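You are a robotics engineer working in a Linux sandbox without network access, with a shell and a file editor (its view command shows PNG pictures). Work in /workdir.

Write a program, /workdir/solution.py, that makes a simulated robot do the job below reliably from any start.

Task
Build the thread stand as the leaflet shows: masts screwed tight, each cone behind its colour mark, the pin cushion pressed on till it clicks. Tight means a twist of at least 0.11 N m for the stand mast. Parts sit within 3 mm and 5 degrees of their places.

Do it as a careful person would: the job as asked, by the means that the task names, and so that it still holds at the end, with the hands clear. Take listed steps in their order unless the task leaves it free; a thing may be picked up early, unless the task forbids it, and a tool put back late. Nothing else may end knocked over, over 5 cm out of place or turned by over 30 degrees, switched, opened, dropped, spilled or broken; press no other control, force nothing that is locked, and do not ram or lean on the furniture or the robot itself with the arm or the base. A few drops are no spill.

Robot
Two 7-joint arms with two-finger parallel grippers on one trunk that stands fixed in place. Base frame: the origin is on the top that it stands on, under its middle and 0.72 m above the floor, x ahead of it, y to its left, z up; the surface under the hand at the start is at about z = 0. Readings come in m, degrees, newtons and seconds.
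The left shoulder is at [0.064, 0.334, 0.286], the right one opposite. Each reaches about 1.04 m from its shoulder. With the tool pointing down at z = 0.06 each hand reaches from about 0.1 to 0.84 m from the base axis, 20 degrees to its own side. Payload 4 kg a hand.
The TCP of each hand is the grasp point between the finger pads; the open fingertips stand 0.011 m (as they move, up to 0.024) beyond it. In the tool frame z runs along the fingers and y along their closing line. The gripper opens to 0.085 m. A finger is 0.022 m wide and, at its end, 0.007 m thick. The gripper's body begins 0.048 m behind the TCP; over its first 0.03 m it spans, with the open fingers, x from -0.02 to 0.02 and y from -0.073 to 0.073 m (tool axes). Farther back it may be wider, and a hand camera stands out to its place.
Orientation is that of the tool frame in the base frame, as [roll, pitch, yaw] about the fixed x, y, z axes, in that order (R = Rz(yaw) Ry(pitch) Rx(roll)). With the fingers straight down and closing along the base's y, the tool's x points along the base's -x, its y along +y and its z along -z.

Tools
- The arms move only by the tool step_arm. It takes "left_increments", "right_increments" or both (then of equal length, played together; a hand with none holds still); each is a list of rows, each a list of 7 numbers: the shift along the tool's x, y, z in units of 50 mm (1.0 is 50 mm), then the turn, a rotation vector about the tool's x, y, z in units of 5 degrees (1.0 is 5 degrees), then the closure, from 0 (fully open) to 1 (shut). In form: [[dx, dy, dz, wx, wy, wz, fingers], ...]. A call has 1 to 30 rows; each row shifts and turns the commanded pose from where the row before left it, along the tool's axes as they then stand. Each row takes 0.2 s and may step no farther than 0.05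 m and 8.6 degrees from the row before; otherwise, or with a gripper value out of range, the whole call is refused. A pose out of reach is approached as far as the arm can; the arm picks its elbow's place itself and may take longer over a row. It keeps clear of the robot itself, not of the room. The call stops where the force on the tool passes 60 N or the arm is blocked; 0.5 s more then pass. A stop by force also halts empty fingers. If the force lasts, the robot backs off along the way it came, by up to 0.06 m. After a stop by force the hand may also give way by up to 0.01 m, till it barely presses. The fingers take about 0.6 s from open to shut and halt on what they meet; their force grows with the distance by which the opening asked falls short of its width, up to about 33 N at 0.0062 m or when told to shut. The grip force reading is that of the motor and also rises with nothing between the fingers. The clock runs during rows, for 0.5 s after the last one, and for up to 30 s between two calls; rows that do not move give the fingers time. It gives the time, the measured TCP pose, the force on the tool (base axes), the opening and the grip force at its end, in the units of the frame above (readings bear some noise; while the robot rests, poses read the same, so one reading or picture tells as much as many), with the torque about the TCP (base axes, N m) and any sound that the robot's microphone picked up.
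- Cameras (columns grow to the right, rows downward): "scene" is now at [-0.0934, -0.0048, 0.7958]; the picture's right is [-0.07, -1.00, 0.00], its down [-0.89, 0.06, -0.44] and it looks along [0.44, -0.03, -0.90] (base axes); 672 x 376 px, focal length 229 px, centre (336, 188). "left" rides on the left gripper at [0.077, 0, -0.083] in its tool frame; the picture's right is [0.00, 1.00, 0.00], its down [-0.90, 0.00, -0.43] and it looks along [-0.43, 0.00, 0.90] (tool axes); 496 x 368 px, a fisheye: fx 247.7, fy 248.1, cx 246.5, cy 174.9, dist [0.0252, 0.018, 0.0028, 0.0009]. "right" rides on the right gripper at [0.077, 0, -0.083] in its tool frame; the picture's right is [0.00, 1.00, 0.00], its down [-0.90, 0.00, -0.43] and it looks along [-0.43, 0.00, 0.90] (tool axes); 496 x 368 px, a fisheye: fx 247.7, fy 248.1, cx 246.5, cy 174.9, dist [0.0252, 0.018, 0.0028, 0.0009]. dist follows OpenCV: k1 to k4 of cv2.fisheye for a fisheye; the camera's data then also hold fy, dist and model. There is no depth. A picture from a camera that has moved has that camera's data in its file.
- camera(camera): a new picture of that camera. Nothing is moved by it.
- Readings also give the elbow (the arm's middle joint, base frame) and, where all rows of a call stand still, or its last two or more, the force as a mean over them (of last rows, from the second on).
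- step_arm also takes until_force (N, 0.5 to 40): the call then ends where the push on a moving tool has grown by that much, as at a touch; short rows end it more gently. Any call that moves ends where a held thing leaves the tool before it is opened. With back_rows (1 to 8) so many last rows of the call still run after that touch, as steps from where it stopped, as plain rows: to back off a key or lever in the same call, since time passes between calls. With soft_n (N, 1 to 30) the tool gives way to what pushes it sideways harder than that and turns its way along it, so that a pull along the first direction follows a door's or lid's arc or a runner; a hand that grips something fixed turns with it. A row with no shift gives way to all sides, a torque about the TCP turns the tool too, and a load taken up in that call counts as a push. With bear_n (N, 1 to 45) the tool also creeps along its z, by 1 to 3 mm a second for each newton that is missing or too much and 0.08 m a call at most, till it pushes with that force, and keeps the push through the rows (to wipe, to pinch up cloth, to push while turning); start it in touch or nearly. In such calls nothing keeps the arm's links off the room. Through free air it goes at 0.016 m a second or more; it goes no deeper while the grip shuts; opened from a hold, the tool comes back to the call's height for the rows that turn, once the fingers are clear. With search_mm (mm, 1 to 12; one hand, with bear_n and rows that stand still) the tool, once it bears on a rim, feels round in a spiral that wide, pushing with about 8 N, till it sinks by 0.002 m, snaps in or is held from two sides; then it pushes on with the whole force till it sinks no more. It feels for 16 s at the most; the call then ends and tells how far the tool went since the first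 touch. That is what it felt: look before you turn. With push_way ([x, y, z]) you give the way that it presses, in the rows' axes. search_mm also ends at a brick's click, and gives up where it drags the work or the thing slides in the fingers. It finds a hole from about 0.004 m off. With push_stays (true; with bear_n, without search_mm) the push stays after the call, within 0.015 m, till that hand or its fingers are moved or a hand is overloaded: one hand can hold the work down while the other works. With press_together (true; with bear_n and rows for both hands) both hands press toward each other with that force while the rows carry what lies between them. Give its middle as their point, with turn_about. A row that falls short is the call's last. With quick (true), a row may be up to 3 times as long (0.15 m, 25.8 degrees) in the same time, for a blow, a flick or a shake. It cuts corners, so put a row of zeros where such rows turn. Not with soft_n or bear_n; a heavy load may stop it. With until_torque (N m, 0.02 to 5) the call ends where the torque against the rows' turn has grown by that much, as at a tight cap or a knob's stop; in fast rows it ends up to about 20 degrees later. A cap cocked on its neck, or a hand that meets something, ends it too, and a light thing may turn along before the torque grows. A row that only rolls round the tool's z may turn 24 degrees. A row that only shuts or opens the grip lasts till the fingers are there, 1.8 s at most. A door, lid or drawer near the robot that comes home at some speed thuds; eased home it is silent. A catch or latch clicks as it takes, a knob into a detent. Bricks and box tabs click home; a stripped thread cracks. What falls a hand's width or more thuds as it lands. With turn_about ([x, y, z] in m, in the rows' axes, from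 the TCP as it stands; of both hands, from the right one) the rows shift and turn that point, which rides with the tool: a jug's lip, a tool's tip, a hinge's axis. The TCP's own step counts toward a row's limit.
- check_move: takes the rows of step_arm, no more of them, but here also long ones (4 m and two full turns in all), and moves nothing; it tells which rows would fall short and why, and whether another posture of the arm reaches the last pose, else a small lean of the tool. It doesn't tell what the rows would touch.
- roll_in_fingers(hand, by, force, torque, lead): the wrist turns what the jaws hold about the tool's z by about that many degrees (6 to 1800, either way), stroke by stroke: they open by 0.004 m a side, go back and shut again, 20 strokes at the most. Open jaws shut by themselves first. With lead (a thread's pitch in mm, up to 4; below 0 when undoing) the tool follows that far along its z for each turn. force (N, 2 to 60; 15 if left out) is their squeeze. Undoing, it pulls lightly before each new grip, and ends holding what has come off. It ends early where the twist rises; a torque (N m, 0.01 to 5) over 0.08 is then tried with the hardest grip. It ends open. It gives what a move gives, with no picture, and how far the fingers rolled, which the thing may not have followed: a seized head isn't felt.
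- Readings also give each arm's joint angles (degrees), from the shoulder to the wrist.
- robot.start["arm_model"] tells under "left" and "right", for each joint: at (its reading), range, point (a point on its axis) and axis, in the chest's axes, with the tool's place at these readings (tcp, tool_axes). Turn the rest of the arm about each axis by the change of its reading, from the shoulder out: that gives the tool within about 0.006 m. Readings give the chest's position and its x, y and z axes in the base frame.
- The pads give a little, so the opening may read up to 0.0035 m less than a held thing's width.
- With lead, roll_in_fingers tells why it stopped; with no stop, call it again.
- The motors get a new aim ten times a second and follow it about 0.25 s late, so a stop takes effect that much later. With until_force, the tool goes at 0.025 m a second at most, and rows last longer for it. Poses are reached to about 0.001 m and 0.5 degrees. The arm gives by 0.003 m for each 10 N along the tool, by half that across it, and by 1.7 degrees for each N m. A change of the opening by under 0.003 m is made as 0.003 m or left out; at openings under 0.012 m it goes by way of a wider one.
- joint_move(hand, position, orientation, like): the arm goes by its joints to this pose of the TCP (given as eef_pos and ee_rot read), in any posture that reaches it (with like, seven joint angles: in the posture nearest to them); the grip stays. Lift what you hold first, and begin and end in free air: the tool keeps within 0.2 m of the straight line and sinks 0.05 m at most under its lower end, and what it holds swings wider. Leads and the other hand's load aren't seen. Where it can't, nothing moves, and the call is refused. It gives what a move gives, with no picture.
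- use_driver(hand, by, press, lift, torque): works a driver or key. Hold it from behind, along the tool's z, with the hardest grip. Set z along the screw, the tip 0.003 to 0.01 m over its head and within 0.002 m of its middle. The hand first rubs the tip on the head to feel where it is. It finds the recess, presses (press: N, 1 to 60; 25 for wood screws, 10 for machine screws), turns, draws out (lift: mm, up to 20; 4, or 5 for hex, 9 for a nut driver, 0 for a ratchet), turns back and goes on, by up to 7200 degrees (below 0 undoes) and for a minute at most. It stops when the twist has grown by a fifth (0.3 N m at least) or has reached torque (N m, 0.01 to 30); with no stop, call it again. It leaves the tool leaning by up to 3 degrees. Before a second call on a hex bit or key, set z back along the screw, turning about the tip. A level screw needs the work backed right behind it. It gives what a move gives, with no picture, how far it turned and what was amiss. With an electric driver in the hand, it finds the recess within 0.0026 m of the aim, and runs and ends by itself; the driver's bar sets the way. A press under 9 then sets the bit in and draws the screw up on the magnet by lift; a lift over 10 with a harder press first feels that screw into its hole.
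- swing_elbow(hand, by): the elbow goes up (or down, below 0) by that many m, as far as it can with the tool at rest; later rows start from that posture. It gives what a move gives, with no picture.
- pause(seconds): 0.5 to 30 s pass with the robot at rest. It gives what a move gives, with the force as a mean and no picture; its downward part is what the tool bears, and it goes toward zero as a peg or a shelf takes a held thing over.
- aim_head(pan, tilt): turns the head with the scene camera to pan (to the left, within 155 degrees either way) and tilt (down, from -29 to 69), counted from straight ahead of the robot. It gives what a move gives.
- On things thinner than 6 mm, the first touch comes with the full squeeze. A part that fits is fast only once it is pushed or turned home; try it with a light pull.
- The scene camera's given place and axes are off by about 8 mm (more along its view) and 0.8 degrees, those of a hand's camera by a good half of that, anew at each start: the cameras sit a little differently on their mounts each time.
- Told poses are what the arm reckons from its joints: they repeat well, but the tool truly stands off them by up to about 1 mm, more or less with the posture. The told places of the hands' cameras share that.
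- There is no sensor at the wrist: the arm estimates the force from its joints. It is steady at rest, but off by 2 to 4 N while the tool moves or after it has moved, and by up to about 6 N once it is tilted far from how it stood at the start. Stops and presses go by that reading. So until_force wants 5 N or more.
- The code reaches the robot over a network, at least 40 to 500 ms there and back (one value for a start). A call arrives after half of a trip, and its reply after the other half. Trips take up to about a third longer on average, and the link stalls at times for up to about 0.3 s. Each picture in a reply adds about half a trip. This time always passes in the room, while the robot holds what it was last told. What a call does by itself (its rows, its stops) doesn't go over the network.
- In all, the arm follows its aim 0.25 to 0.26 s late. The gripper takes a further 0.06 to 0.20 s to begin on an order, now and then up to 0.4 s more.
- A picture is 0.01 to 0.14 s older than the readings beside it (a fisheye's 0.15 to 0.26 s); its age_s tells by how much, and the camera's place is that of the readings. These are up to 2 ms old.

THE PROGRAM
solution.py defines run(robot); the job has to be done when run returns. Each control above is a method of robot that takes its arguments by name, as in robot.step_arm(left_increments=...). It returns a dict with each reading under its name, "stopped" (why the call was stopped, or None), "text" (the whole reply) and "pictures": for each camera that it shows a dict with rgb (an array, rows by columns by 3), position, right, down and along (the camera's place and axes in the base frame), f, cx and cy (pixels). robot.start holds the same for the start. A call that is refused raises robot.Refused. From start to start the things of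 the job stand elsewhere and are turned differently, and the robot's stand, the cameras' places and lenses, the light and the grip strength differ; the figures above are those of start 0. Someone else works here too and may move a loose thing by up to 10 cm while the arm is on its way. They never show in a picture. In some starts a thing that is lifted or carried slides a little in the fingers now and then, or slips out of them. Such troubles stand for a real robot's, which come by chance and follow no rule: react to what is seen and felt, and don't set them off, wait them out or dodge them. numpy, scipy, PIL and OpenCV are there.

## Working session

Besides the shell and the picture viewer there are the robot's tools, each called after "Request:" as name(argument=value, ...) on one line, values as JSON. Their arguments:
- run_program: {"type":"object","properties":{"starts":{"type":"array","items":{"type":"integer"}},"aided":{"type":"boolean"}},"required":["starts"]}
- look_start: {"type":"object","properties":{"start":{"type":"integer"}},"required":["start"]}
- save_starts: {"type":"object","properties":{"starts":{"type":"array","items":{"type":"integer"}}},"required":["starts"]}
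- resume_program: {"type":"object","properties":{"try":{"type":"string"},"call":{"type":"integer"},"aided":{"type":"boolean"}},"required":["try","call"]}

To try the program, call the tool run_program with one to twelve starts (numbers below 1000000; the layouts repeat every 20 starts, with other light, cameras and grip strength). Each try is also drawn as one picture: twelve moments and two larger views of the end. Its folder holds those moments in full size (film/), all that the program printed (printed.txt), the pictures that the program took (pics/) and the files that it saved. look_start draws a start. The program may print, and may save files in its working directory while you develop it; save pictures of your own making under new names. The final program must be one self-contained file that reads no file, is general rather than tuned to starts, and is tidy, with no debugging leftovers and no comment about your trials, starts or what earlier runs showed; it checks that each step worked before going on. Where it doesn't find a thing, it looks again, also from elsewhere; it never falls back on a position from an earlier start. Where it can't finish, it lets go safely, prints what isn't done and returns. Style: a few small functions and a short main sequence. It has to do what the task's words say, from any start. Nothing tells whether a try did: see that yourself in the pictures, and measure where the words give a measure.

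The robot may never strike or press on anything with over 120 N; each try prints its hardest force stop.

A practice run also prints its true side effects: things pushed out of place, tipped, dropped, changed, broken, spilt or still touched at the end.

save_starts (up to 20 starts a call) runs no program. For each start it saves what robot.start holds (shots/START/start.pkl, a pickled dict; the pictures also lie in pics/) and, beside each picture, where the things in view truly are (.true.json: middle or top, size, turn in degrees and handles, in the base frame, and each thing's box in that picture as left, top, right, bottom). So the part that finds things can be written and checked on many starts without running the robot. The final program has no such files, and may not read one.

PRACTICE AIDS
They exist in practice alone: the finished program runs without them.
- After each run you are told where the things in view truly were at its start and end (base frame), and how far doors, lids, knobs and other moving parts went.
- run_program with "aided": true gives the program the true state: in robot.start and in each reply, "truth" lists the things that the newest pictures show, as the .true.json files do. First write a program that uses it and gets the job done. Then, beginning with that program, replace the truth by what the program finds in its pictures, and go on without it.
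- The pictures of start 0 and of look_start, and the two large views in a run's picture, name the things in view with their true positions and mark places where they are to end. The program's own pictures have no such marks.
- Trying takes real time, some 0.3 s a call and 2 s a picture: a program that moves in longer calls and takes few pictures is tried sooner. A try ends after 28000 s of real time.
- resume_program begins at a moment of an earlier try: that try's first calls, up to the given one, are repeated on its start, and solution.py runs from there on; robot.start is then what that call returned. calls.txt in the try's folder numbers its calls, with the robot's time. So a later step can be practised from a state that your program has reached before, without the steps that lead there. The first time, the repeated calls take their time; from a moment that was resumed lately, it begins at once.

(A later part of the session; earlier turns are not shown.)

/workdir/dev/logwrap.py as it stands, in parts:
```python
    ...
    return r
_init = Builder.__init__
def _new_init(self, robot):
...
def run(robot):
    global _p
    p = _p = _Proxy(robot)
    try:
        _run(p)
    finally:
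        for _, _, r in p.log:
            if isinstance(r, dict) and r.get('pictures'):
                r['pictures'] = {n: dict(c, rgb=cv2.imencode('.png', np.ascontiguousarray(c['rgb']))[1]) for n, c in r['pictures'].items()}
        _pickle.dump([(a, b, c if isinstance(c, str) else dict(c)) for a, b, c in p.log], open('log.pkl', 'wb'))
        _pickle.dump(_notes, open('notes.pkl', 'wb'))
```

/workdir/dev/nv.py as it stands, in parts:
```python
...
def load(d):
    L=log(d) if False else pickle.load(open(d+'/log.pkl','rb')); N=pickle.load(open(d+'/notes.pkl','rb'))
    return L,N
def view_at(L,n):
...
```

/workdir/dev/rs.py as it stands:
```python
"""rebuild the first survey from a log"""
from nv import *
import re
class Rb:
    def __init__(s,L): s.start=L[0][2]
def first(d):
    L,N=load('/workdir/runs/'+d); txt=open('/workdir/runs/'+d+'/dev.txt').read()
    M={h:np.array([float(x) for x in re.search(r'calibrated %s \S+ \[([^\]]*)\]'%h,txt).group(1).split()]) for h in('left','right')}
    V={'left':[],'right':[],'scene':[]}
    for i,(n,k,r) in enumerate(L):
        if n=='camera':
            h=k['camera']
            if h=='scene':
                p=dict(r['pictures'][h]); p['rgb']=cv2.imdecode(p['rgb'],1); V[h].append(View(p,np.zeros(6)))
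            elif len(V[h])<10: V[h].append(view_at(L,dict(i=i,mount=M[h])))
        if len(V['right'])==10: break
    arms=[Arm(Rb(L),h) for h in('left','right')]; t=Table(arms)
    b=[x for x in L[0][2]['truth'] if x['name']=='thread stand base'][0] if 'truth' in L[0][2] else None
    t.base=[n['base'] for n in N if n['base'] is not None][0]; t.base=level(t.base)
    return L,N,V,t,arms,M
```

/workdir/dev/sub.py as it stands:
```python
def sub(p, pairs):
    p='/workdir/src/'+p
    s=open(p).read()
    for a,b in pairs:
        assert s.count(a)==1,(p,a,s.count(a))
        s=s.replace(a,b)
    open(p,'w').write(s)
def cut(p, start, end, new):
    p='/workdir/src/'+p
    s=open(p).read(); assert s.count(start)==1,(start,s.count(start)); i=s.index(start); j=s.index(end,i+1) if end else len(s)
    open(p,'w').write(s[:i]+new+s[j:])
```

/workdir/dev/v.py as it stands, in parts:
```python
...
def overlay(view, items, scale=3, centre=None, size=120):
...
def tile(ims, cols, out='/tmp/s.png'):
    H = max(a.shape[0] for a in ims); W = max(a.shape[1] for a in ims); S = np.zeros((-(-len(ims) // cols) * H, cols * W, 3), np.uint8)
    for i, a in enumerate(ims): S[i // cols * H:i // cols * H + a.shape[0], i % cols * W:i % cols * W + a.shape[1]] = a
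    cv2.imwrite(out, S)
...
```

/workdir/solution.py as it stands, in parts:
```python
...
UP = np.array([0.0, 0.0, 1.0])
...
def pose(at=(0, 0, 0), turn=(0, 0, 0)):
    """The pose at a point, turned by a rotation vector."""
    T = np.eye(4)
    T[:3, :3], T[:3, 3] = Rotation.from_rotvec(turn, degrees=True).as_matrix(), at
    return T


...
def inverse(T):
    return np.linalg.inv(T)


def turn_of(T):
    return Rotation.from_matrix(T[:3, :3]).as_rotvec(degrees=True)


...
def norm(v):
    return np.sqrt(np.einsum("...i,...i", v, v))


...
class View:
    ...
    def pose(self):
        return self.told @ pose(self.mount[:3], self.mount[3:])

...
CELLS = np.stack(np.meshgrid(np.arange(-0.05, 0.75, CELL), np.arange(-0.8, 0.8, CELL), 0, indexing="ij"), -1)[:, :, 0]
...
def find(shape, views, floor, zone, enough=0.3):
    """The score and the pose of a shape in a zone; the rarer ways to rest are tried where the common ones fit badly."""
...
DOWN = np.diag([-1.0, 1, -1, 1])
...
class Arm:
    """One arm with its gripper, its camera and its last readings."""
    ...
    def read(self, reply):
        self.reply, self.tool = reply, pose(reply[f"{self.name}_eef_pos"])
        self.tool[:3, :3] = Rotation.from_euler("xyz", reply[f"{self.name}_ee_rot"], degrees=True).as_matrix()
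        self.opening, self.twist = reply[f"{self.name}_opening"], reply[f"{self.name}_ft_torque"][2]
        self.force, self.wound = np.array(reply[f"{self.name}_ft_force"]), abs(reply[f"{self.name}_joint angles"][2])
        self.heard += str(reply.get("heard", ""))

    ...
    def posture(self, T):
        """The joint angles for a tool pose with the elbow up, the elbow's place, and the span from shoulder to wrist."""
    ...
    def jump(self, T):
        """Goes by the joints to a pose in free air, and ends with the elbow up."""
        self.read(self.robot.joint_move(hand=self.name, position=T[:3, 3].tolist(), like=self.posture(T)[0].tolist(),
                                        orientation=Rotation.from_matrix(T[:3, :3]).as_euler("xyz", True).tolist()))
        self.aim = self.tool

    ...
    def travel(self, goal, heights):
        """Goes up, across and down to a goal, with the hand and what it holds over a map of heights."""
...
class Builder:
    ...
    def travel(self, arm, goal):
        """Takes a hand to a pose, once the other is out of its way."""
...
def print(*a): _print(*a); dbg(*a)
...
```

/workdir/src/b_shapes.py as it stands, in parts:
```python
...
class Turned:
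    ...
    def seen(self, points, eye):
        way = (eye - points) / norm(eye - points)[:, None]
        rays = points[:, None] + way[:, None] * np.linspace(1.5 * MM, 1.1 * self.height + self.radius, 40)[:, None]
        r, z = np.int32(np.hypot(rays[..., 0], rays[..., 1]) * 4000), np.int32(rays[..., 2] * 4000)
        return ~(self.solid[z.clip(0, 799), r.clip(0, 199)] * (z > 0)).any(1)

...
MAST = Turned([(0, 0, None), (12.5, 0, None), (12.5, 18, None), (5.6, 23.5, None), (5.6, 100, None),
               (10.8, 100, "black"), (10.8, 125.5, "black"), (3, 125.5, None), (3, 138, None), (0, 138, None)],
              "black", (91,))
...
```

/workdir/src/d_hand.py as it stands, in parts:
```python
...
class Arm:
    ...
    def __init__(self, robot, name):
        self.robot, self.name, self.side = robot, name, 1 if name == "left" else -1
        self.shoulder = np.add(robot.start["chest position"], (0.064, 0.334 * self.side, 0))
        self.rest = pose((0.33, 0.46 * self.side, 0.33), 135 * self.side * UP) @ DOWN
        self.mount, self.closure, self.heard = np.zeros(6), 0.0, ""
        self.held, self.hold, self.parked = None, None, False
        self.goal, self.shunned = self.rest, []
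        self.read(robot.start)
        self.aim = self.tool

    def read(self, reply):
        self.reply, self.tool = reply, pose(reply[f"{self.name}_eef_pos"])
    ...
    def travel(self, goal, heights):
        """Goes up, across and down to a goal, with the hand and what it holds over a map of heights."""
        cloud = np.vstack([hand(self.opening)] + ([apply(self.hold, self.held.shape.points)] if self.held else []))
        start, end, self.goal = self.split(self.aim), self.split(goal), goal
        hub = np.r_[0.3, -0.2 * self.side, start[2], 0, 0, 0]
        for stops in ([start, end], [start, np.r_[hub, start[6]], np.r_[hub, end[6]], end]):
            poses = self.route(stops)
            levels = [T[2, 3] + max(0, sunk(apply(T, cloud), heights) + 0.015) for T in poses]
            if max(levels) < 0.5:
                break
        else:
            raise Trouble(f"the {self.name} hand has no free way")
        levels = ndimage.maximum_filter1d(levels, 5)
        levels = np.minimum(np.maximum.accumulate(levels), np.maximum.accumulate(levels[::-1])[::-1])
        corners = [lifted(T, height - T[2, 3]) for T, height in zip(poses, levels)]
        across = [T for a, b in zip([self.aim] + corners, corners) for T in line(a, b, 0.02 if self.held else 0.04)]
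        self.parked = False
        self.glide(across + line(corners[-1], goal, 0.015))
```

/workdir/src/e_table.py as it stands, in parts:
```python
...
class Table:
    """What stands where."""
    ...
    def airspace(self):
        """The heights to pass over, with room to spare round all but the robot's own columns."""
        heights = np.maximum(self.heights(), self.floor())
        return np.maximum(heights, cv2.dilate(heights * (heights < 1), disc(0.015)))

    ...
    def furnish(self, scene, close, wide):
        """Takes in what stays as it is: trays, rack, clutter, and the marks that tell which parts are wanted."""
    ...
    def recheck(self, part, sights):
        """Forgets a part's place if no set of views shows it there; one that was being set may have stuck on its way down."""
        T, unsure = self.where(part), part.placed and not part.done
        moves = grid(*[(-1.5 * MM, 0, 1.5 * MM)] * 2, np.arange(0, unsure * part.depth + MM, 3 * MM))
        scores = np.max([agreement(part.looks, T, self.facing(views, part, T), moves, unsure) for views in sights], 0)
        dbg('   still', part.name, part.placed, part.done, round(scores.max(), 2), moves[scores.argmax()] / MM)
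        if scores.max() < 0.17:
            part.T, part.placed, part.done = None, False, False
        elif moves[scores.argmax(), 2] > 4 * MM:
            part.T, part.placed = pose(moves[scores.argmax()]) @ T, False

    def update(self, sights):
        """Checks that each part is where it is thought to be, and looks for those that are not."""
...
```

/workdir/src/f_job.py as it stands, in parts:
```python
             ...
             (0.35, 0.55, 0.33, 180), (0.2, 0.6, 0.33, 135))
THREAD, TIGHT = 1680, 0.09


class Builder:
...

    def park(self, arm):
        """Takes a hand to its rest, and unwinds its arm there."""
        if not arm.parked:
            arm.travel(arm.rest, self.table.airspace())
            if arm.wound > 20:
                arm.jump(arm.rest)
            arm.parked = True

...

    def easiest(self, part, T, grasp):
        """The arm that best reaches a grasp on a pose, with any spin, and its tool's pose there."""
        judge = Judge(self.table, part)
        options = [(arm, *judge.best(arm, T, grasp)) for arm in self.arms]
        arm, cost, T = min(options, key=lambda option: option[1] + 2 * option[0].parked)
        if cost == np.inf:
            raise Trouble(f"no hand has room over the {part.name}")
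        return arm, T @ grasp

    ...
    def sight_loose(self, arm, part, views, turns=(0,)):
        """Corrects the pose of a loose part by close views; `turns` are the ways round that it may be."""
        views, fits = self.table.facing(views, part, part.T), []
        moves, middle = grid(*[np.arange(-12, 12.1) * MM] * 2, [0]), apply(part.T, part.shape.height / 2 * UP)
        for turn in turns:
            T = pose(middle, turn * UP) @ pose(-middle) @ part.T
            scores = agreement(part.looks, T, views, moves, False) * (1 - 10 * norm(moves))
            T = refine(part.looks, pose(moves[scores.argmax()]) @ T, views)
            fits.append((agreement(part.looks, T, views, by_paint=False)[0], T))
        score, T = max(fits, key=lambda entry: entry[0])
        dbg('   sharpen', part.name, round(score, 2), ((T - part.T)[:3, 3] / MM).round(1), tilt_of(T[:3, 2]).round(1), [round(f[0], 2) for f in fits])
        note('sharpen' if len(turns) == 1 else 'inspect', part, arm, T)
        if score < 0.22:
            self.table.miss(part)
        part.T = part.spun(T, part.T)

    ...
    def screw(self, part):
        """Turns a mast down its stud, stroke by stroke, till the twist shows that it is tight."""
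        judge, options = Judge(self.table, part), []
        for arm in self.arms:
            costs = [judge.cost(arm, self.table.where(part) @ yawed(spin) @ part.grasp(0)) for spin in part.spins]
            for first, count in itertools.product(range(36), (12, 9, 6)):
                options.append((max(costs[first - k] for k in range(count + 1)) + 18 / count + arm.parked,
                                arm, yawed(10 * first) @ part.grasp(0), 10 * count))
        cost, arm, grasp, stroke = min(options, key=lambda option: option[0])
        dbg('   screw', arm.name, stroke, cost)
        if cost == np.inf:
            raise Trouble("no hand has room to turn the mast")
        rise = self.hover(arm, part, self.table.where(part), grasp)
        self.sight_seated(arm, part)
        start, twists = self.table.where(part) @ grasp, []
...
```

```bash
cd /workdir; awk '/screw left 60 63/{f=1} f{print; if(++n>16) exit}' runs/015_start0/dev.txt | cut -c1-330; echo; grep -n -B12 "screw left 60 10" runs/015_start0/dev.txt | cut -c1-220|grep "#"; grep -h -o "the arm would[^;]*;" runs/*/dev.txt | sort | uniq -c; grep -n "still spindle True" runs/015_start17/dev.txt | head -8
```

```text
   screw left 60 63.83327889613514
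   #391 step_arm left t=1058.9 [0.3299, 0.4605, 0.3302] [-180.0, 0.1, -45.1] F[-0.9, 1.0, -1.1] T[-0.13, -0.05, 0.22] o=0.0405 g=0.1 j=[-93, 1, -67, 102, 1, 78, 71] {'left_increments': 1}   (3.2s)
   #392 step_arm right t=1060.9 [0.3298, -0.46, 0.3299] [-179.9, 0.2, 44.9] F[0.3, -0.9, 0.8] T[0.02, 0.01, -0.05] o=0.0852 g=0.1 j=[-132, -2, -100, 102, -2, 78, 76] {'right_increments': 5}   (1.1s)
   #393 joint_move right t=1066.9 [0.3294, -0.46, 0.3305] [179.7, 0.0, 44.9] F[-0.8, -0.6, 2.0] T[-0.22, -0.11, -0.23] o=0.0852 g=0.2 j=[-105, 1, -79, 102, 2, 77, 71] {'position': [0.33, -0.46, 0.33], 'orientation': [180.0, 0.0, 45.000000000000014]}   (3.6s)
   #394 step_arm left t=1074.0 [0.1586, -0.2635, 0.2046] [-179.8, 0.0, 52.8] F[-0.5, 1.2, -1.6] T[-0.13, -0.12, 0.22] o=0.0405 g=0.0 j=[68, 48, -30, 57, 22, 80, -146] {'left_increments': 30}   (4.4s)
   #395 step_arm left t=1075.2 [0.1587, -0.2634, 0.205] [-179.9, 0.0, 52.8] F[-0.4, 1.1, -1.6] T[-0.12, -0.1, 0.21] o=0.0405 g=0.1 j=[68, 48, -30, 58, 22, 80, -146] {'left_increments': 1}   (0.7s)
   #396 camera left  (1.0s)
   base 0.76 [ 0.   0.1 -0. ]
   check mast 0.51 [-0.4 -0.4  0.3] [ 0.2  0.3 -0. ]
   #397 step_arm left t=1077.6 [0.1581, -0.2632, 0.1931] [-179.9, 0.0, 52.8] F[0.4, 0.3, -1.8] T[-0.05, -0.08, 0.17] o=0.0405 g=0.0 j=[68, 48, -30, 59, 22, 78, -146] {'left_increments': 4}   (1.2s)
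   #398 step_arm left t=1080.7 [0.1585, -0.2633, 0.1394] [-179.9, 0.0, 52.8] F[1.0, 0.4, -0.6] T[-0.01, 0.12, 0.39] o=0.0405 g=0.1 j=[68, 51, -28, 64, 23, 70, -147] {'left_increments': 11, 'until_force': 10}   (2.0s)
   #399 step_arm left t=1085.8 [0.1584, -0.263, 0.1398] [-179.9, -0.1, -7.1] F[1.2, -0.4, -2.5] T[0.1, 0.05, 0.37] o=0.0216 g=32.6 j=[63, 54, -41, 64, 34, 74, -94] {'left_increments': 15}   (5.6s)
   #400 step_arm left t=1087.8 [0.1583, -0.2631, 0.1405] [-179.9, -0.1, -7.1] F[1.0, 0.7, -1.6] T[-0.11, -0.03, 0.36] o=0.0303 g=0.1 j=[63, 54, -41, 64, 34, 74, -94] {'left_increments': 1}   (1.7s)
   stroke 60 0.01
   #401 step_arm left t=1090.9 [0.1586, -0.2634, 0.1406] [179.9, 0.0, 52.7] F[0.5, 0.5, -1.2] T[-0.08, -0.23, 0.13] o=0.0303 g=0.0 j=[67, 51, -29, 64, 24, 70, -148] {'left_increments': 10}   (1.9s)
   #402 step_arm left t=1095.2 [0.1581, -0.2629, 0.1403] [-180.0, 0.0, -7.0] F[0.5, -0.2, -0.9] T[0.07, -0.08, 0.14] o=0.0216 g=32.5 j=[63, 54, -42, 64, 34, 74, -94] {'left_increments': 15}   (4.8s)
   #403 step_arm left t=1096.5 [0.1581, -0.2629, 0.1402] [-180.0, 0.0, -7.0] F[0.7, -0.6, -1.2] T[0.09, -0.09, 0.15] o=0.0303 g=0.1 j=[63, 54, -42, 64, 34, 74, -94] {'left_increments': 1}   (1.2s)

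181-   #126 camera right  (1.0s)
184-   #127 step_arm right t=385.1 [0.1624, -0.2604, 0.1524] [-179.8, 19.8, 32.8] F[0.0, -0.7, -0.4] T[-0.17, 0.01, -0.13] o=0.0219 g=32.5 j=[22, 8, -12, 138, 1, 54, -2] {'right_increments': 3}   (1.7s)
185-   #128 step_arm right t=387.3 [0.163, -0.2597, 0.143] [-179.8, 19.8, 32.8] F[-1.2, 0.5, 1.5] T[-0.19, -0.39, -0.13] o=0.0219 g=33.3 j=[22, 9, -12, 139, 2, 52, -3] {'right_increments': 8, 'until_force': 6} stopped in
187-   #129 camera right  (1.0s)
188-   #130 step_arm right t=389.5 [0.163, -0.2597, 0.1429] [-179.8, 19.8, 32.8] F[-1.3, 0.4, 1.1] T[-0.17, -0.39, -0.12] o=0.0405 g=0.1 j=[22, 9, -12, 139, 2, 52, -3] {'right_increments': 1}   (1.5s)
189-   #131 step_arm right t=392.0 [0.1625, -0.2604, 0.2079] [-179.8, 19.8, 32.8] F[0.8, -0.1, 1.8] T[-0.06, -0.21, -0.38] o=0.0405 g=0.1 j=[21, -1, -12, 132, 0, 69, 0] {'right_increments': 8}   (1.5s)
190-   #132 camera right  (0.9s)
     11 the arm would meet the other arm;
451:   still spindle True True 0.67 [0. 0. 0.]
452:   still spindle True False 0.25 [1.5 0.  0. ]
639:   still spindle True True 0.56 [0. 0. 0.]
640:   still spindle True True 0.52 [0. 0. 0.]
745:   still spindle True True 0.52 [ 1.5 -1.5  0. ]
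```

```bash
cd /workdir; grep -h "left the tool" runs/015*/dev.txt | cut -c1-200 | head; python3 - <<'E'
import pickle,glob,json,numpy as np
for s in range(20):
    t=json.load(open(glob.glob(f'/workdir/shots/{s}/pics/*scene.true.json')[0])); t=t if isinstance(t,list) else t.get('things',t)
    b=[x for x in t if x['name']=='thread stand base'][0]; a=np.radians(b['yaw']); R=np.array([[np.cos(a),-np.sin(a)],[np.sin(a),np.cos(a)]])
    P=[R@(x,0.06)+b['centre'][:2] for x in(-.12,.12)]
    print(s,[np.round(p,2).tolist() for p in P],[round(min(np.linalg.norm(p-c) for p in P),3) for c in((.064,.334),(.064,-.334),(0,0))])
E
cat src/[a-d]_*.py > solution.py; cat >> solution.py <<'E'
def run(robot):
    L,R=Arm(robot,'left'),Arm(robot,'right'); flat=np.zeros(CELLS.shape[:2])
    def js(a): return [round(j) for j in a.reply[a.name+'_joint angles']]
    def at(a,bearing,reach,z=0.33): return pose((0.064+reach*np.cos(np.radians(bearing)),a.side*(0.334+reach*np.sin(np.radians(bearing))),z),(bearing+110)*a.side*UP)@DOWN
    for a in(L,R): a.jump(a.rest)
    for k in range(3):
        for x,y,z,yaw in((0.26,0,0.21,200),(0.26,0.05,0.23,5),(0.33, 0.14, 0.28, 45), (0.42, 0.3, 0.26, 90), (0.26, 0.3, 0.26, 90), (0.28, 0.3, 0.28, 180),(0.42, 0.38, 0.28, 180), (0.33, 0.46, 0.33, 135)): R.travel(pose((x,-y,z),-yaw*UP)@DOWN,flat)
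        print('loop',js(R))
    for reach in(0.33,0.38,0.43):
        T=at(R,25,reach); R.travel(T,flat); a=js(R); R.jump(T); print(reach,a,js(R),R.posture(T)[0].round())
    for bearing in(60,90,110,130,145):
        R.travel(at(R,bearing,0.36),flat); out=[]
        for yaw in(-130,-190):
            G=pose((0.158,-0.263,0.14),-yaw*UP*-1)@DOWN
            G=pose((0.158,-0.263,0.14),(yaw+362)*UP)@DOWN
            if not out: L.travel(pose((0.25,-0.15,0.25),232*UP)@DOWN,flat)
            for dy in(0,-0.01,-0.02):
                s=inverse(L.aim)@pose((0.7*dy,0.7*dy,0))@G
                t=robot.check_move(left_increments=[np.r_[s[:3,3]/0.05,turn_of(s)/5,0].tolist()])['text']
                out.append(t[t.find('short by'):][:16] if 'short by' in t else 'ok')
        print(bearing,js(R),out)
E
```

```text
   #495 step_arm left t=1352.8 [0.3029, 0.0281, 0.0978] [-179.8, 12.3, 21.3] F[0.5, 1.3, -2.4] T[-0.21, 0.11, 0.39] o=0.0 g=26.6 j=[11, 41, -48, 109, 24, 47, -90] {'left_increments': 30} the held thin
   #137 step_arm right t=344.9 [0.3168, 0.1062, 0.1773] [179.7, 0.0, 63.2] F[0.3, -2.4, -2.6] T[0.35, 0.11, 0.14] o=0.0 g=21.9 j=[36, 40, -42, 84, 28, 66, -19] {'right_increments': 24} the held thing 
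   #283 step_arm left t=699.1 [0.228, -0.0013, 0.1096] [-180.0, 9.9, -13.3] F[0.4, 0.6, 0.9] T[0.02, 0.04, 0.0] o=0.0 g=21.8 j=[39, 32, -25, 110, 8, 48, -54] {'left_increments': 30} the held thing lef
   #410 step_arm left t=930.8 [0.4102, 0.2578, 0.0898] [175.2, 2.0, 25.7] F[-0.2, 1.6, 0.7] T[-0.09, 0.01, -0.02] o=0.0 g=18.6 j=[0, 26, -10, 122, -2, 31, -33] {'left_increments': 30} the held thing l
   #488 step_arm right t=1101.3 [0.2466, 0.1994, 0.1802] [-175.0, 22.5, -31.6] F[1.7, -1.9, -1.1] T[0.33, 0.21, -0.09] o=0.0 g=18.6 j=[40, 41, -33, 83, -1, 53, -96] {'right_increments': 30} the held t
   #581 step_arm right t=1287.0 [0.2397, -0.1404, 0.0735] [180.0, 12.7, 8.3] F[3.0, -1.9, -1.6] T[0.4, 0.52, 0.01] o=0.0 g=21.0 j=[8, 34, -42, 128, 23, 38, -58] {'right_increments': 20} the held thing
   #666 step_arm right t=1452.5 [0.2752, -0.1663, 0.1457] [179.7, 9.5, -20.2] F[1.3, -3.0, -1.6] T[0.52, 0.12, -0.01] o=0.0 g=23.0 j=[9, 16, -25, 126, -1, 45, -52] {'right_increments': 28} the held th
   #740 step_arm right t=1597.6 [0.2244, 0.001, 0.1523] [-179.9, 10.3, 66.8] F[0.9, -1.0, -1.0] T[0.24, 0.17, 0.1] o=0.0 g=22.5 j=[34, 34, -44, 103, 24, 64, -21] {'right_increments': 23} the held thin
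   #952 step_arm right t=2053.7 [0.3435, 0.0828, 0.1534] [179.8, 19.9, -13.2] F[1.2, -2.2, -1.0] T[0.44, 0.31, 0.04] o=0.0 g=22.4 j=[26, 47, -37, 78, 8, 70, -72] {'right_increments': 22} the held thin
0 [[0.4, -0.25], [0.16, -0.26]] [np.float64(0.605), np.float64(0.118), np.float64(0.307)]
1 [[0.11, -0.08], [0.33, 0.02]] [np.float64(0.413), np.float64(0.262), np.float64(0.135)]
2 [[0.23, 0.15], [0.47, 0.09]] [np.float64(0.25), np.float64(0.514), np.float64(0.279)]
3 [[0.39, -0.11], [0.16, -0.19]] [np.float64(0.529), np.float64(0.178), np.float64(0.247)]
4 [[0.23, 0.09], [0.26, -0.15]] [np.float64(0.296), np.float64(0.273), np.float64(0.25)]
5 [[0.48, -0.11], [0.24, -0.14]] [np.float64(0.502), np.float64(0.267), np.float64(0.277)]
6 [[0.21, 0.04], [0.44, -0.04]] [np.float64(0.327), np.float64(0.404), np.float64(0.215)]
7 [[0.34, 0.06], [0.24, -0.16]] [np.float64(0.39), np.float64(0.246), np.float64(0.294)]
8 [[0.33, 0.1], [0.36, -0.14]] [np.float64(0.351), np.float64(0.357), np.float64(0.343)]
9 [[0.46, -0.03], [0.22, -0.06]] [np.float64(0.428), np.float64(0.312), np.float64(0.231)]
10 [[0.18, 0.11], [0.41, 0.07]] [np.float64(0.25), np.float64(0.459), np.float64(0.208)]
11 [[0.39, 0.11], [0.4, -0.13]] [np.float64(0.394), np.float64(0.395), np.float64(0.401)]
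12 [[0.44, 0.09], [0.32, -0.11]] [np.float64(0.444), np.float64(0.335), np.float64(0.337)]
13 [[0.39, 0.0], [0.21, -0.16]] [np.float64(0.461), np.float64(0.23), np.float64(0.261)]
14 [[0.44, -0.1], [0.21, -0.04]] [np.float64(0.403), np.float64(0.326), np.float64(0.213)]
15 [[0.39, 0.1], [0.44, -0.13]] [np.float64(0.402), np.float64(0.426), np.float64(0.406)]
16 [[0.24, 0.15], [0.26, -0.09]] [np.float64(0.256), np.float64(0.312), np.float64(0.271)]
17 [[0.12, -0.0], [0.31, 0.14]] [np.float64(0.315), np.float64(0.335), np.float64(0.121)]
18 [[0.21, -0.0], [0.42, -0.11]] [np.float64(0.368), np.float64(0.359), np.float64(0.207)]
19 [[0.31, -0.16], [0.29, 0.08]] [np.float64(0.343), np.float64(0.298), np.float64(0.301)]
```

Request:
run_program(starts=[0], aided=true)

```text
start 0: the program ran to its end; ended at 169 s after 75 calls; force stops 0; side effects: none; picture: runs/016_start0/film.png
truly, at the start (base frame, m): thread stand base middle [0.275, -0.197, 0.018], turned -177.0 degrees; spindle middle [0.22, 0.245, 0.038], turned 90.0 degrees; cone holder middle [0.198, 0.189, 0.024], turned 165.0 degrees; twist cone middle [0.355, -0.49, 0.041], turned 90.0 degrees; spindle middle [0.29, 0.245, 0.038], turned 90.0 degrees; cone holder middle [0.292, 0.144, 0.024], turned -9.0 degrees; twist cone middle [0.425, -0.41, 0.041], turned 162.0 degrees; spindle middle [0.36, 0.245, 0.038], turned 90.0 degrees; cone holder middle [0.363, 0.172, 0.024], turned 90.0 degrees; twist cone middle [0.435, -0.49, 0.041], turned 90.0 degrees; spindle middle [0.43, 0.245, 0.038], turned 90.0 degrees; cone holder middle [0.466, 0.186, 0.024], turned -131.0 degrees; twist cone middle [0.355, -0.415, 0.041], turned 90.0 degrees; thread guide bar middle [0.325, 0.087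, 0.019], turned 0.0 degrees; thimble middle [0.225, -0.487, 0.02], turned 14.0 degrees; stand mast middle [0.435, -0.345, 0.077], turned 90.0 degrees
truly, at the end (base frame, m): thread stand base middle [0.275, -0.197, 0.018], turned -177.0 degrees; spindle middle [0.22, 0.245, 0.038], turned 90.0 degrees; cone holder middle [0.198, 0.189, 0.024], turned 165.0 degrees; twist cone middle [0.355, -0.49, 0.041], turned 90.0 degrees; spindle middle [0.29, 0.245, 0.038], turned 90.0 degrees; cone holder middle [0.292, 0.144, 0.024], turned -9.0 degrees; twist cone middle [0.425, -0.41, 0.041], turned 162.0 degrees; spindle middle [0.36, 0.245, 0.038], turned 90.0 degrees; cone holder middle [0.363, 0.172, 0.024], turned 90.0 degrees; twist cone middle [0.435, -0.49, 0.041], turned 90.0 degrees; spindle middle [0.43, 0.245, 0.038], turned 90.0 degrees; cone holder middle [0.466, 0.186, 0.024], turned -131.0 degrees; twist cone middle [0.355, -0.415, 0.041], turned 90.0 degrees; thread guide bar middle [0.325, 0.087, 0.019], turned 0.0 degrees; thimble middle [0.225, -0.487, 0.02], turned 14.0 degrees; stand mast middle [0.435, -0.345, 0.077], turned 90.0 degrees
loop [-130, -1, -100, 102, -1, 77, 75]
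loop [-152, 0, -123, 102, 0, 78, 74]
loop [-155, 0, -126, 102, 0, 78, 75]
0.33 [-155, -9, -118, 97, -8, 79, 83] [-30, 4, -5, 98, 0, 78, 71] [-25.   3.   0.  99.   0.  78.  70.]
0.38 [-25, 10, 1, 91, 0, 79, 70] [-25, 10, 1, 91, 0, 79, 70] [-25.  10.   0.  91.  -0.  79.  70.]
0.43 [-25, 17, 1, 81, -1, 81, 71] [-24, 17, 1, 82, 0, 81, 71] [-25.  17.   0.  83.  -0.  81.  70.]
60 [-45, 8, 17, 94, -2, 78, 73] ['ok', 'short by 0.015 m', 'short by 0.028 m', 'ok', 'ok', 'short by 0.02 m ']
90 [-62, 8, 32, 95, -4, 78, 75] ['ok', 'short by 0.015 m', 'short by 0.028 m', 'ok', 'ok', 'short by 0.017 m']
110 [-74, 8, 42, 96, -6, 78, 76] ['ok', 'short by 0.013 m', 'short by 0.026 m', 'ok', 'ok', 'short by 0.013 m']
130 [-86, 8, 51, 96, -6, 78, 78] ['ok', 'short by 0.012 m', 'short by 0.025 m', 'ok', 'ok', 'short by 0.009 m']
145 [-96, 9, 58, 96, -8, 79, 80] ['ok', 'short by 0.009 m', 'short by 0.022 m', 'ok', 'ok', 'short by 0.006 m']
```

```bash
cd /workdir/dev; python3 - <<'E'
from sub import *
sub('d_hand.py',[
('''        self.rest = pose((0.33, 0.46 * self.side, 0.33), 135 * self.side * UP) @ DOWN
''',''),
('''None, None, False
        self.goal, self.shunned = self.rest, []
''','''None, None, 0
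'''),
('''        self.aim = self.tool

    def read(''','''        self.aim, self.goal, self.shunned = self.tool, self.tool, []

    def rest(self, bearing):
        """A pose out of the way, at a bearing outward from the shoulder."""
        return pose((*self.shoulder[:2], 0.33), bearing * self.side * UP) @ pose((0.39, 0, 0), 110 * self.side * UP) @ DOWN

    def read('''),
('''        self.parked = False
''','''        self.parked = 0
'''),
])
cut('f_job.py','    def park(self','    def easiest','''    def park(self, arm, bearing=RESTING):
        """Takes a hand out of the way, and unwinds its arm there."""
        if arm.parked != bearing:
            arm.travel(arm.rest(bearing), self.table.airspace())
            if arm.wound > 20:
                arm.jump(arm.rest(bearing))
            arm.parked = bearing

    def travel(self, arm, goal):
        """Takes a hand to a pose, once the other is out of its way."""
        other = self.arms[arm is self.arms[0]]
        if arm.parked:
            self.park(arm)
        if other.parked != ASIDE:
            self.park(other)
        self.park(other, ASIDE if norm(goal[:2, 3] - other.shoulder[:2]) < 0.16 else RESTING)
        try:
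            arm.travel(goal, self.table.airspace())
        except OutOfReach:
            self.park(arm)
            arm.travel(goal, self.table.airspace())

''')
sub('f_job.py',[('THREAD, TIGHT = 1680, 0.09\n','RESTING, ASIDE = 25, 135\nTHREAD, TIGHT = 1680, 0.09\n'),
('''            arm.jump(arm.rest)
            arm.parked = True''','''            arm.jump(arm.rest(RESTING))
            arm.parked = RESTING'''),
('option[1] + 2 * option[0].parked)','option[1] + 2 * bool(option[0].parked))'),
('18 / count + arm.parked,','18 / count + bool(arm.parked),'),
('[round(f[0], 2) for f in fits]','[round(float(f[0]), 2) for f in fits]'),
])
sub('e_table.py',[('part.placed and not part.done\n','part.placed and not part.done and part.shape is not MAST\n'),('if scores.max() < 0.17:','if scores.max() < (0.32 if unsure else 0.17):')])
p='/workdir/dev/logwrap.py'; s=open(p).read()
s=s.replace('''_init = Builder''','''_surveys = []
_update, _view = Table.update, Arm.view
def _new_view(self):
    v = _view(self); v.i = len(_p.log) - 1; return v
def _new_update(self, sights):
    _surveys.append(dict(sights=[[(v.i, v.mount.copy()) for v in vs] for vs in sights], base=self.base.copy(), trays=[T for _, T in self.trays], racks=[T for _, T in self.racks],
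                         clutter=np.float16(self.clutter), parts=[(p.name, p.T, p.racked, p.placed, p.done, p.seat.copy()) for p in self.parts]))
    _update(self, sights)
Table.update, Arm.view = _new_update, _new_view
_init = Builder''')
s=s.replace('''        _pickle.dump(_notes''','''        _pickle.dump(_surveys, open('surveys.pkl', 'wb'))
        _pickle.dump(_notes''')
open(p,'w').write(s)
E
cat >> rs.py <<'E'
def later(L,M,start,n=10):
    V={'left':[],'right':[]}
    for i in range(start,len(L)):
        if L[i][0]=='camera':
            h=L[i][1]['camera']
            if len(V[h])<n: V[h].append(view_at(L,dict(i=i,mount=M[h])))
            if len(V['right'])==n: break
    return [V['left'][4:],V['left'][:4],V['right'][:4],V['right'][4:]]
def true_of(sights,name):
    out={}
    for vs in sights:
        for v in vs:
            for t in v.truth:
                if t['name']==name: out[tuple(t['centre'])]=t
    return list(out.values())
def slips(L): return [i for i,(n,k,r) in enumerate(L) if isinstance(r,dict) and 'left the tool' in r.get('text','')]
E
cat > t18.py <<'E'
from rs import *
ims=[]; out={}
for d,k in(('015_start0',0),('015_start17',1)):
    L,N,V,t,arms,M=first(d); close=[V[h][:4] for h in('left','right')]; wide=[V[h][4:] for h in('left','right')]
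    t.furnish(V['scene'][0],close,wide); t.update(wide)
    S=later(L,M,slips(L)[k]); tr=[x for x in true_of(S,'spindle') if x['centre'][2]<0.03]; print(tr)
    out[d]=(t,[wide[0],close[0],close[1],wide[1]],S,tr[0])
    c=np.array(tr[0]['centre'])
    for v in S[0][:2]+S[1][:3]+S[2][1:3]: ims.append(overlay(v,[],2,c,90))
tile(ims,7)
E
OMP_NUM_THREADS=1 python3 t18.py | grep -v -E "still|found"
```

```text
[{'name': 'spindle', 'centre': [0.313, 0.033, 0.009], 'size': [0.008, 0.008, 0.06], 'yaw': 11.0, 'tilt': 100, 'foot_top_z': [-0.002, 0.019]}]
[]Traceback (most recent call last):
  File "/workdir/dev/t18.py", line 7, in <module>
    out[d]=(t,[wide[0],close[0],close[1],wide[1]],S,tr[0])
                                                    ~~^^^
IndexError: list index out of range
```

View /tmp/s.png

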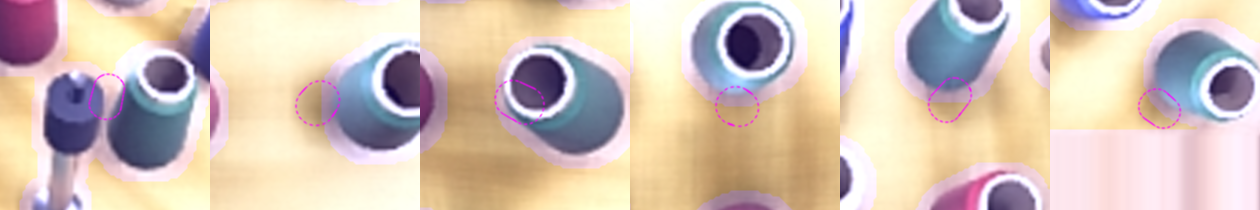

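```bash
cd /workdir/dev; cat > t19.py <<'E'
from nv import *
L,N=load('/workdir/runs/015_start17'); seen={}
for i,(n,k,r) in enumerate(L):
    if isinstance(r,dict):
        for t in r.get('truth',[]):
            if t['name']=='spindle' and t['centre'][1]<0.3:
                key=(tuple(np.round(t['centre'],2)),t.get('tilt',0))
                seen.setdefault(key,[i,i,t['centre']])[1]=i
for k,v in seen.items():
    if v[1]-v[0]>12: print(k[1],v)
E
OMP_NUM_THREADS=1 python3 t19.py; grep -n -A14 "Trouble: the spindle has slipped" /workdir/runs/015_start17/dev.txt | cut -c1-150 | head -5;  sed -n '448,475p' /workdir/runs/015_start17/dev.txt | cut -c1-150
```

```text
0 [271, 1376, [0.167, -0.044, 0.036]]
0 [283, 397, [0.227, 0.027, 0.05]]
1 [346, 1376, [0.283, 0.042, 0.036]]
0 [349, 939, [0.283, 0.042, 0.036]]
0 [363, 1376, [0.341, 0.085, 0.036]]
90 [398, 1376, [0.208, 0.056, 0.024]]
402:Trouble: the spindle has slipped out of the fingers
403-   #284 step_arm left t=700.1 [0.228, -0.0013, 0.1095] [-180.0, 9.9, -13.3] F[0.4, 0.7, 0.8] T[0.0, 0.06, 0.02] o=0.0149 g=0.0 j=[39, 32, -25, 110
404-   #285 step_arm left t=702.6 [0.228, -0.0008, 0.2001] [-180.0, 9.9, -13.3] F[-2.6, -1.3, 0.6] T[0.24, -0.33, -0.14] o=0.0149 g=0.1 j=[37, 23, -28
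405-   #286 step_arm left t=707.0 [0.3296, 0.4602, 0.3286] [179.9, 0.1, -44.9] F[0.2, -0.3, 1.3] T[0.23, -0.04, -0.09] o=0.0149 g=0.0 j=[-17, -1, 8, 1
406-   #287 step_arm left t=708.3 [0.3296, 0.4601, 0.3286] [-180.0, 0.1, -44.9] F[0.1, -0.3, 1.3] T[0.23, -0.05, -0.09] o=0.0848 g=0.0 j=[-17, -1, 8, 
   #329 step_arm right t=783.0 [0.3296, -0.4597, 0.3298] [-179.9, 0.0, 44.8] F[0.6, -1.5, -0.7] T[0.33, 0.19, 0.14] o=0.0848 g=0.0 j=[-136, -1, -106, 
   #330 camera right  (0.7s)
base [0.25340639 0.02049957] [0.7]
   still spindle True True 0.67 [0. 0. 0.]
   still spindle True False 0.25 [1.5 0.  0. ]
   still spindle False False 0.55 [0. 0. 0.]
   still spindle False False 0.41 [0. 0. 0.]
   still cone holder False False 0.7 [0. 0. 0.]
   still cone holder False False 0.68 [0. 0. 0.]
   still cone holder False False 0.68 [0. 0. 0.]
   still cone holder False False 0.71 [0. 0. 0.]
   still thimble False False 0.83 [0. 0. 0.]
   still pin cushion False False 0.77 [0. 0. 0.]
   still blue cone False False 0.76 [0. 0. 0.]
   still red cone False False 0.74 [0. 0. 0.]
   still cream cone False False 0.66 [0. 0. 0.]
   still green cone False False 0.75 [0. 0. 0.]
   still guide bar False False 0.76 [-1.5  0.   0. ]
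==  spindle
==  spindle
   plan left -10 stop 0 1.4 0.9 0.5 [0.282 0.042 0.006] [0. 0. 0.]
   #331 step_arm left t=791.0 [0.3298, 0.4594, 0.33] [179.9, 0.1, -45.0] F[-2.5, -0.2, 2.1] T[0.12, -0.33, -0.04] o=0.0259 g=0.0 j=[-39, -1, -12, 103,
   #332 step_arm right t=792.6 [0.3296, -0.4597, 0.3298] [-179.9, 0.0, 44.7] F[0.5, -1.4, -0.6] T[0.29, 0.16, 0.14] o=0.0848 g=0.0 j=[-136, -2, -106, 
   #333 joint_move right t=798.3 [0.3301, -0.4596, 0.3294] [-180.0, -0.1, 44.8] F[-0.2, -1.8, -0.7] T[0.28, 0.0, 0.0] o=0.0848 g=0.0 j=[-97, 1, -71, 1
   #334 step_arm left t=801.9 [0.364, 0.3965, 0.1143] [179.8, 9.6, 10.0] F[-1.0, 1.3, -0.4] T[-0.2, -0.1, -0.09] o=0.0259 g=0.0 j=[-21, 25, -12, 118, 
   #335 camera left  (0.6s)
   sharpen spindle 0.65 [ 0.4  0.  -0.1] [0. 0. 0.] [np.float64(0.65)]
   #336 step_arm left t=803.4 [0.3641, 0.3968, 0.1028] [179.8, 9.6, 10.0] F[-0.8, -0.3, 2.3] T[0.15, -0.19, 0.0] o=0.0259 g=0.1 j=[-21, 26, -11, 119, 
```

```bash
cd /workdir/dev; cat > t18.py <<'E'
from rs import *
ims=[]; out={}
for d,k in(('015_start0',0),('015_start17',1),('015_start17',2)):
    L,N,V,t,arms,M=first(d); close=[V[h][:4] for h in('left','right')]; wide=[V[h][4:] for h in('left','right')]
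    t.furnish(V['scene'][0],close,wide); t.update(wide)
    S=later(L,M,slips(L)[k]); tr=[x for x in true_of(S,'spindle') if abs(x['centre'][2]-0.037)>0.004]; print(tr)
    c=np.array(tr[0]['centre'])
    for v in S[0][:2]+S[1][:3]+S[2][1:3]: ims.append(overlay(v,[],2,c,90))
tile(ims,7)
E
rm -f /tmp/s.png; OMP_NUM_THREADS=1 python3 t18.py | grep -v -E "still|found"; ls -la /tmp/s.png; grep -n "def park" -A22 ../src/f_job.py | head -30
```

```text
[{'name': 'spindle', 'centre': [0.313, 0.033, 0.009], 'size': [0.008, 0.008, 0.06], 'yaw': 11.0, 'tilt': 100, 'foot_top_z': [-0.002, 0.019]}]
[{'name': 'spindle', 'centre': [0.227, 0.027, 0.05], 'size': [0.008, 0.008, 0.06], 'yaw': 50.0, 'tilt': 0, 'foot_top_z': [0.02, 0.08]}]
[{'name': 'spindle', 'centre': [0.208, 0.056, 0.024], 'size': [0.008, 0.008, 0.06], 'yaw': 32.0, 'tilt': 90, 'foot_top_z': [0.019, 0.029]}]
-rw-r--r-- 1 agent agent 713333 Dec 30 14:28 /tmp/s.png
20:    def park(self, arm, bearing=RESTING):
21-        """Takes a hand out of the way, and unwinds its arm there."""
22-        if arm.parked != bearing:
23-            arm.travel(arm.rest(bearing), self.table.airspace())
24-            if arm.wound > 20:
25-                arm.jump(arm.rest(bearing))
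26-            arm.parked = bearing
27-
28-    def travel(self, arm, goal):
29-        """Takes a hand to a pose, once the other is out of its way."""
30-        other = self.arms[arm is self.arms[0]]
31-        if arm.parked:
32-            self.park(arm)
33-        if other.parked != ASIDE:
34-            self.park(other)
35-        self.park(other, ASIDE if norm(goal[:2, 3] - other.shoulder[:2]) < 0.16 else RESTING)
36-        try:
37-            arm.travel(goal, self.table.airspace())
38-        except OutOfReach:
39-            self.park(arm)
40-            arm.travel(goal, self.table.airspace())
41-
42-    def easiest(self, part, T, grasp):
```

View /tmp/s.png

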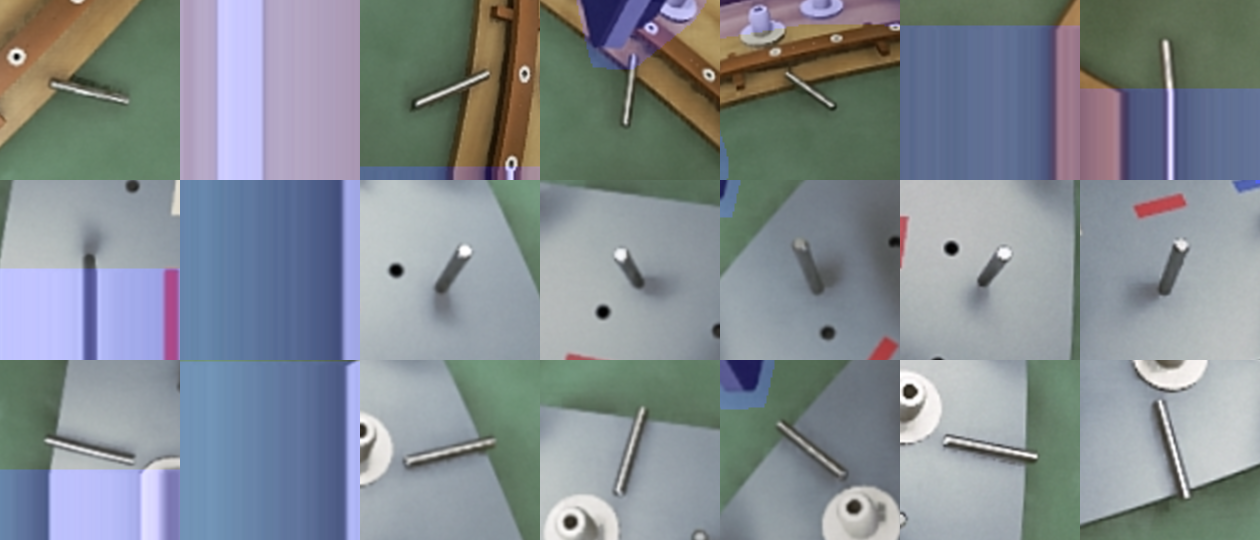

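```bash
cd /workdir && ls && wc -l src/*.py && cat build.sh && ls dev && ls runs 2>/dev/null | tail -30
```

```text
build.sh
dev
pics
runs
shots
solution.py
src
start0
tab.py
   88 src/a_geometry.py
  143 src/b_shapes.py
  233 src/c_vision.py
  172 src/d_hand.py
  226 src/e_table.py
  367 src/f_job.py
   64 src/survey0.py
 1293 total
#!/bin/bash
# build.sh [drop probability] [names]
cd /workdir; cat src/[a-z]_*.py dev/logwrap.py > solution.py; echo "_DROP, _WHICH = ${1:-0}, '${2:-}'.split(',')" >> solution.py; python3 -c "import ast;ast.parse(open('/workdir/solution.py').read())"
an.py
ba.py
cal11_left_60.npy
cal11_left_61.npy
cal11_left_90.npy
cal11_left_91.npy
cam.py
col.py
data.py
hand.py
lib0.py
logwrap.py
names.py
nv.py
prof.py
prof2.py
rs.py
sheet.py
sub.py
sum.py
t1.py
t10.py
t11.py
t12.py
t13.py
t14.py
t15.py
t16.py
t17.py
t18.py
t19.py
t2.py
t3.py
t4.py
t5.py
t6.py
t7.py
t8.py
t9.py
v.py
005_start11
006_start11
007_start11
008_start11
009_start0
009_start4
010_start21
010_start22
010_start23
010_start25
010_start26
010_start27
010_start29
010_start30
010_start32
010_start33
010_start35
010_start36
011_start11
011_start4
012_start11
012_start4
013_start0
013_start10
013_start17
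013_start4
014_start10
015_start0
015_start17
016_start0
```

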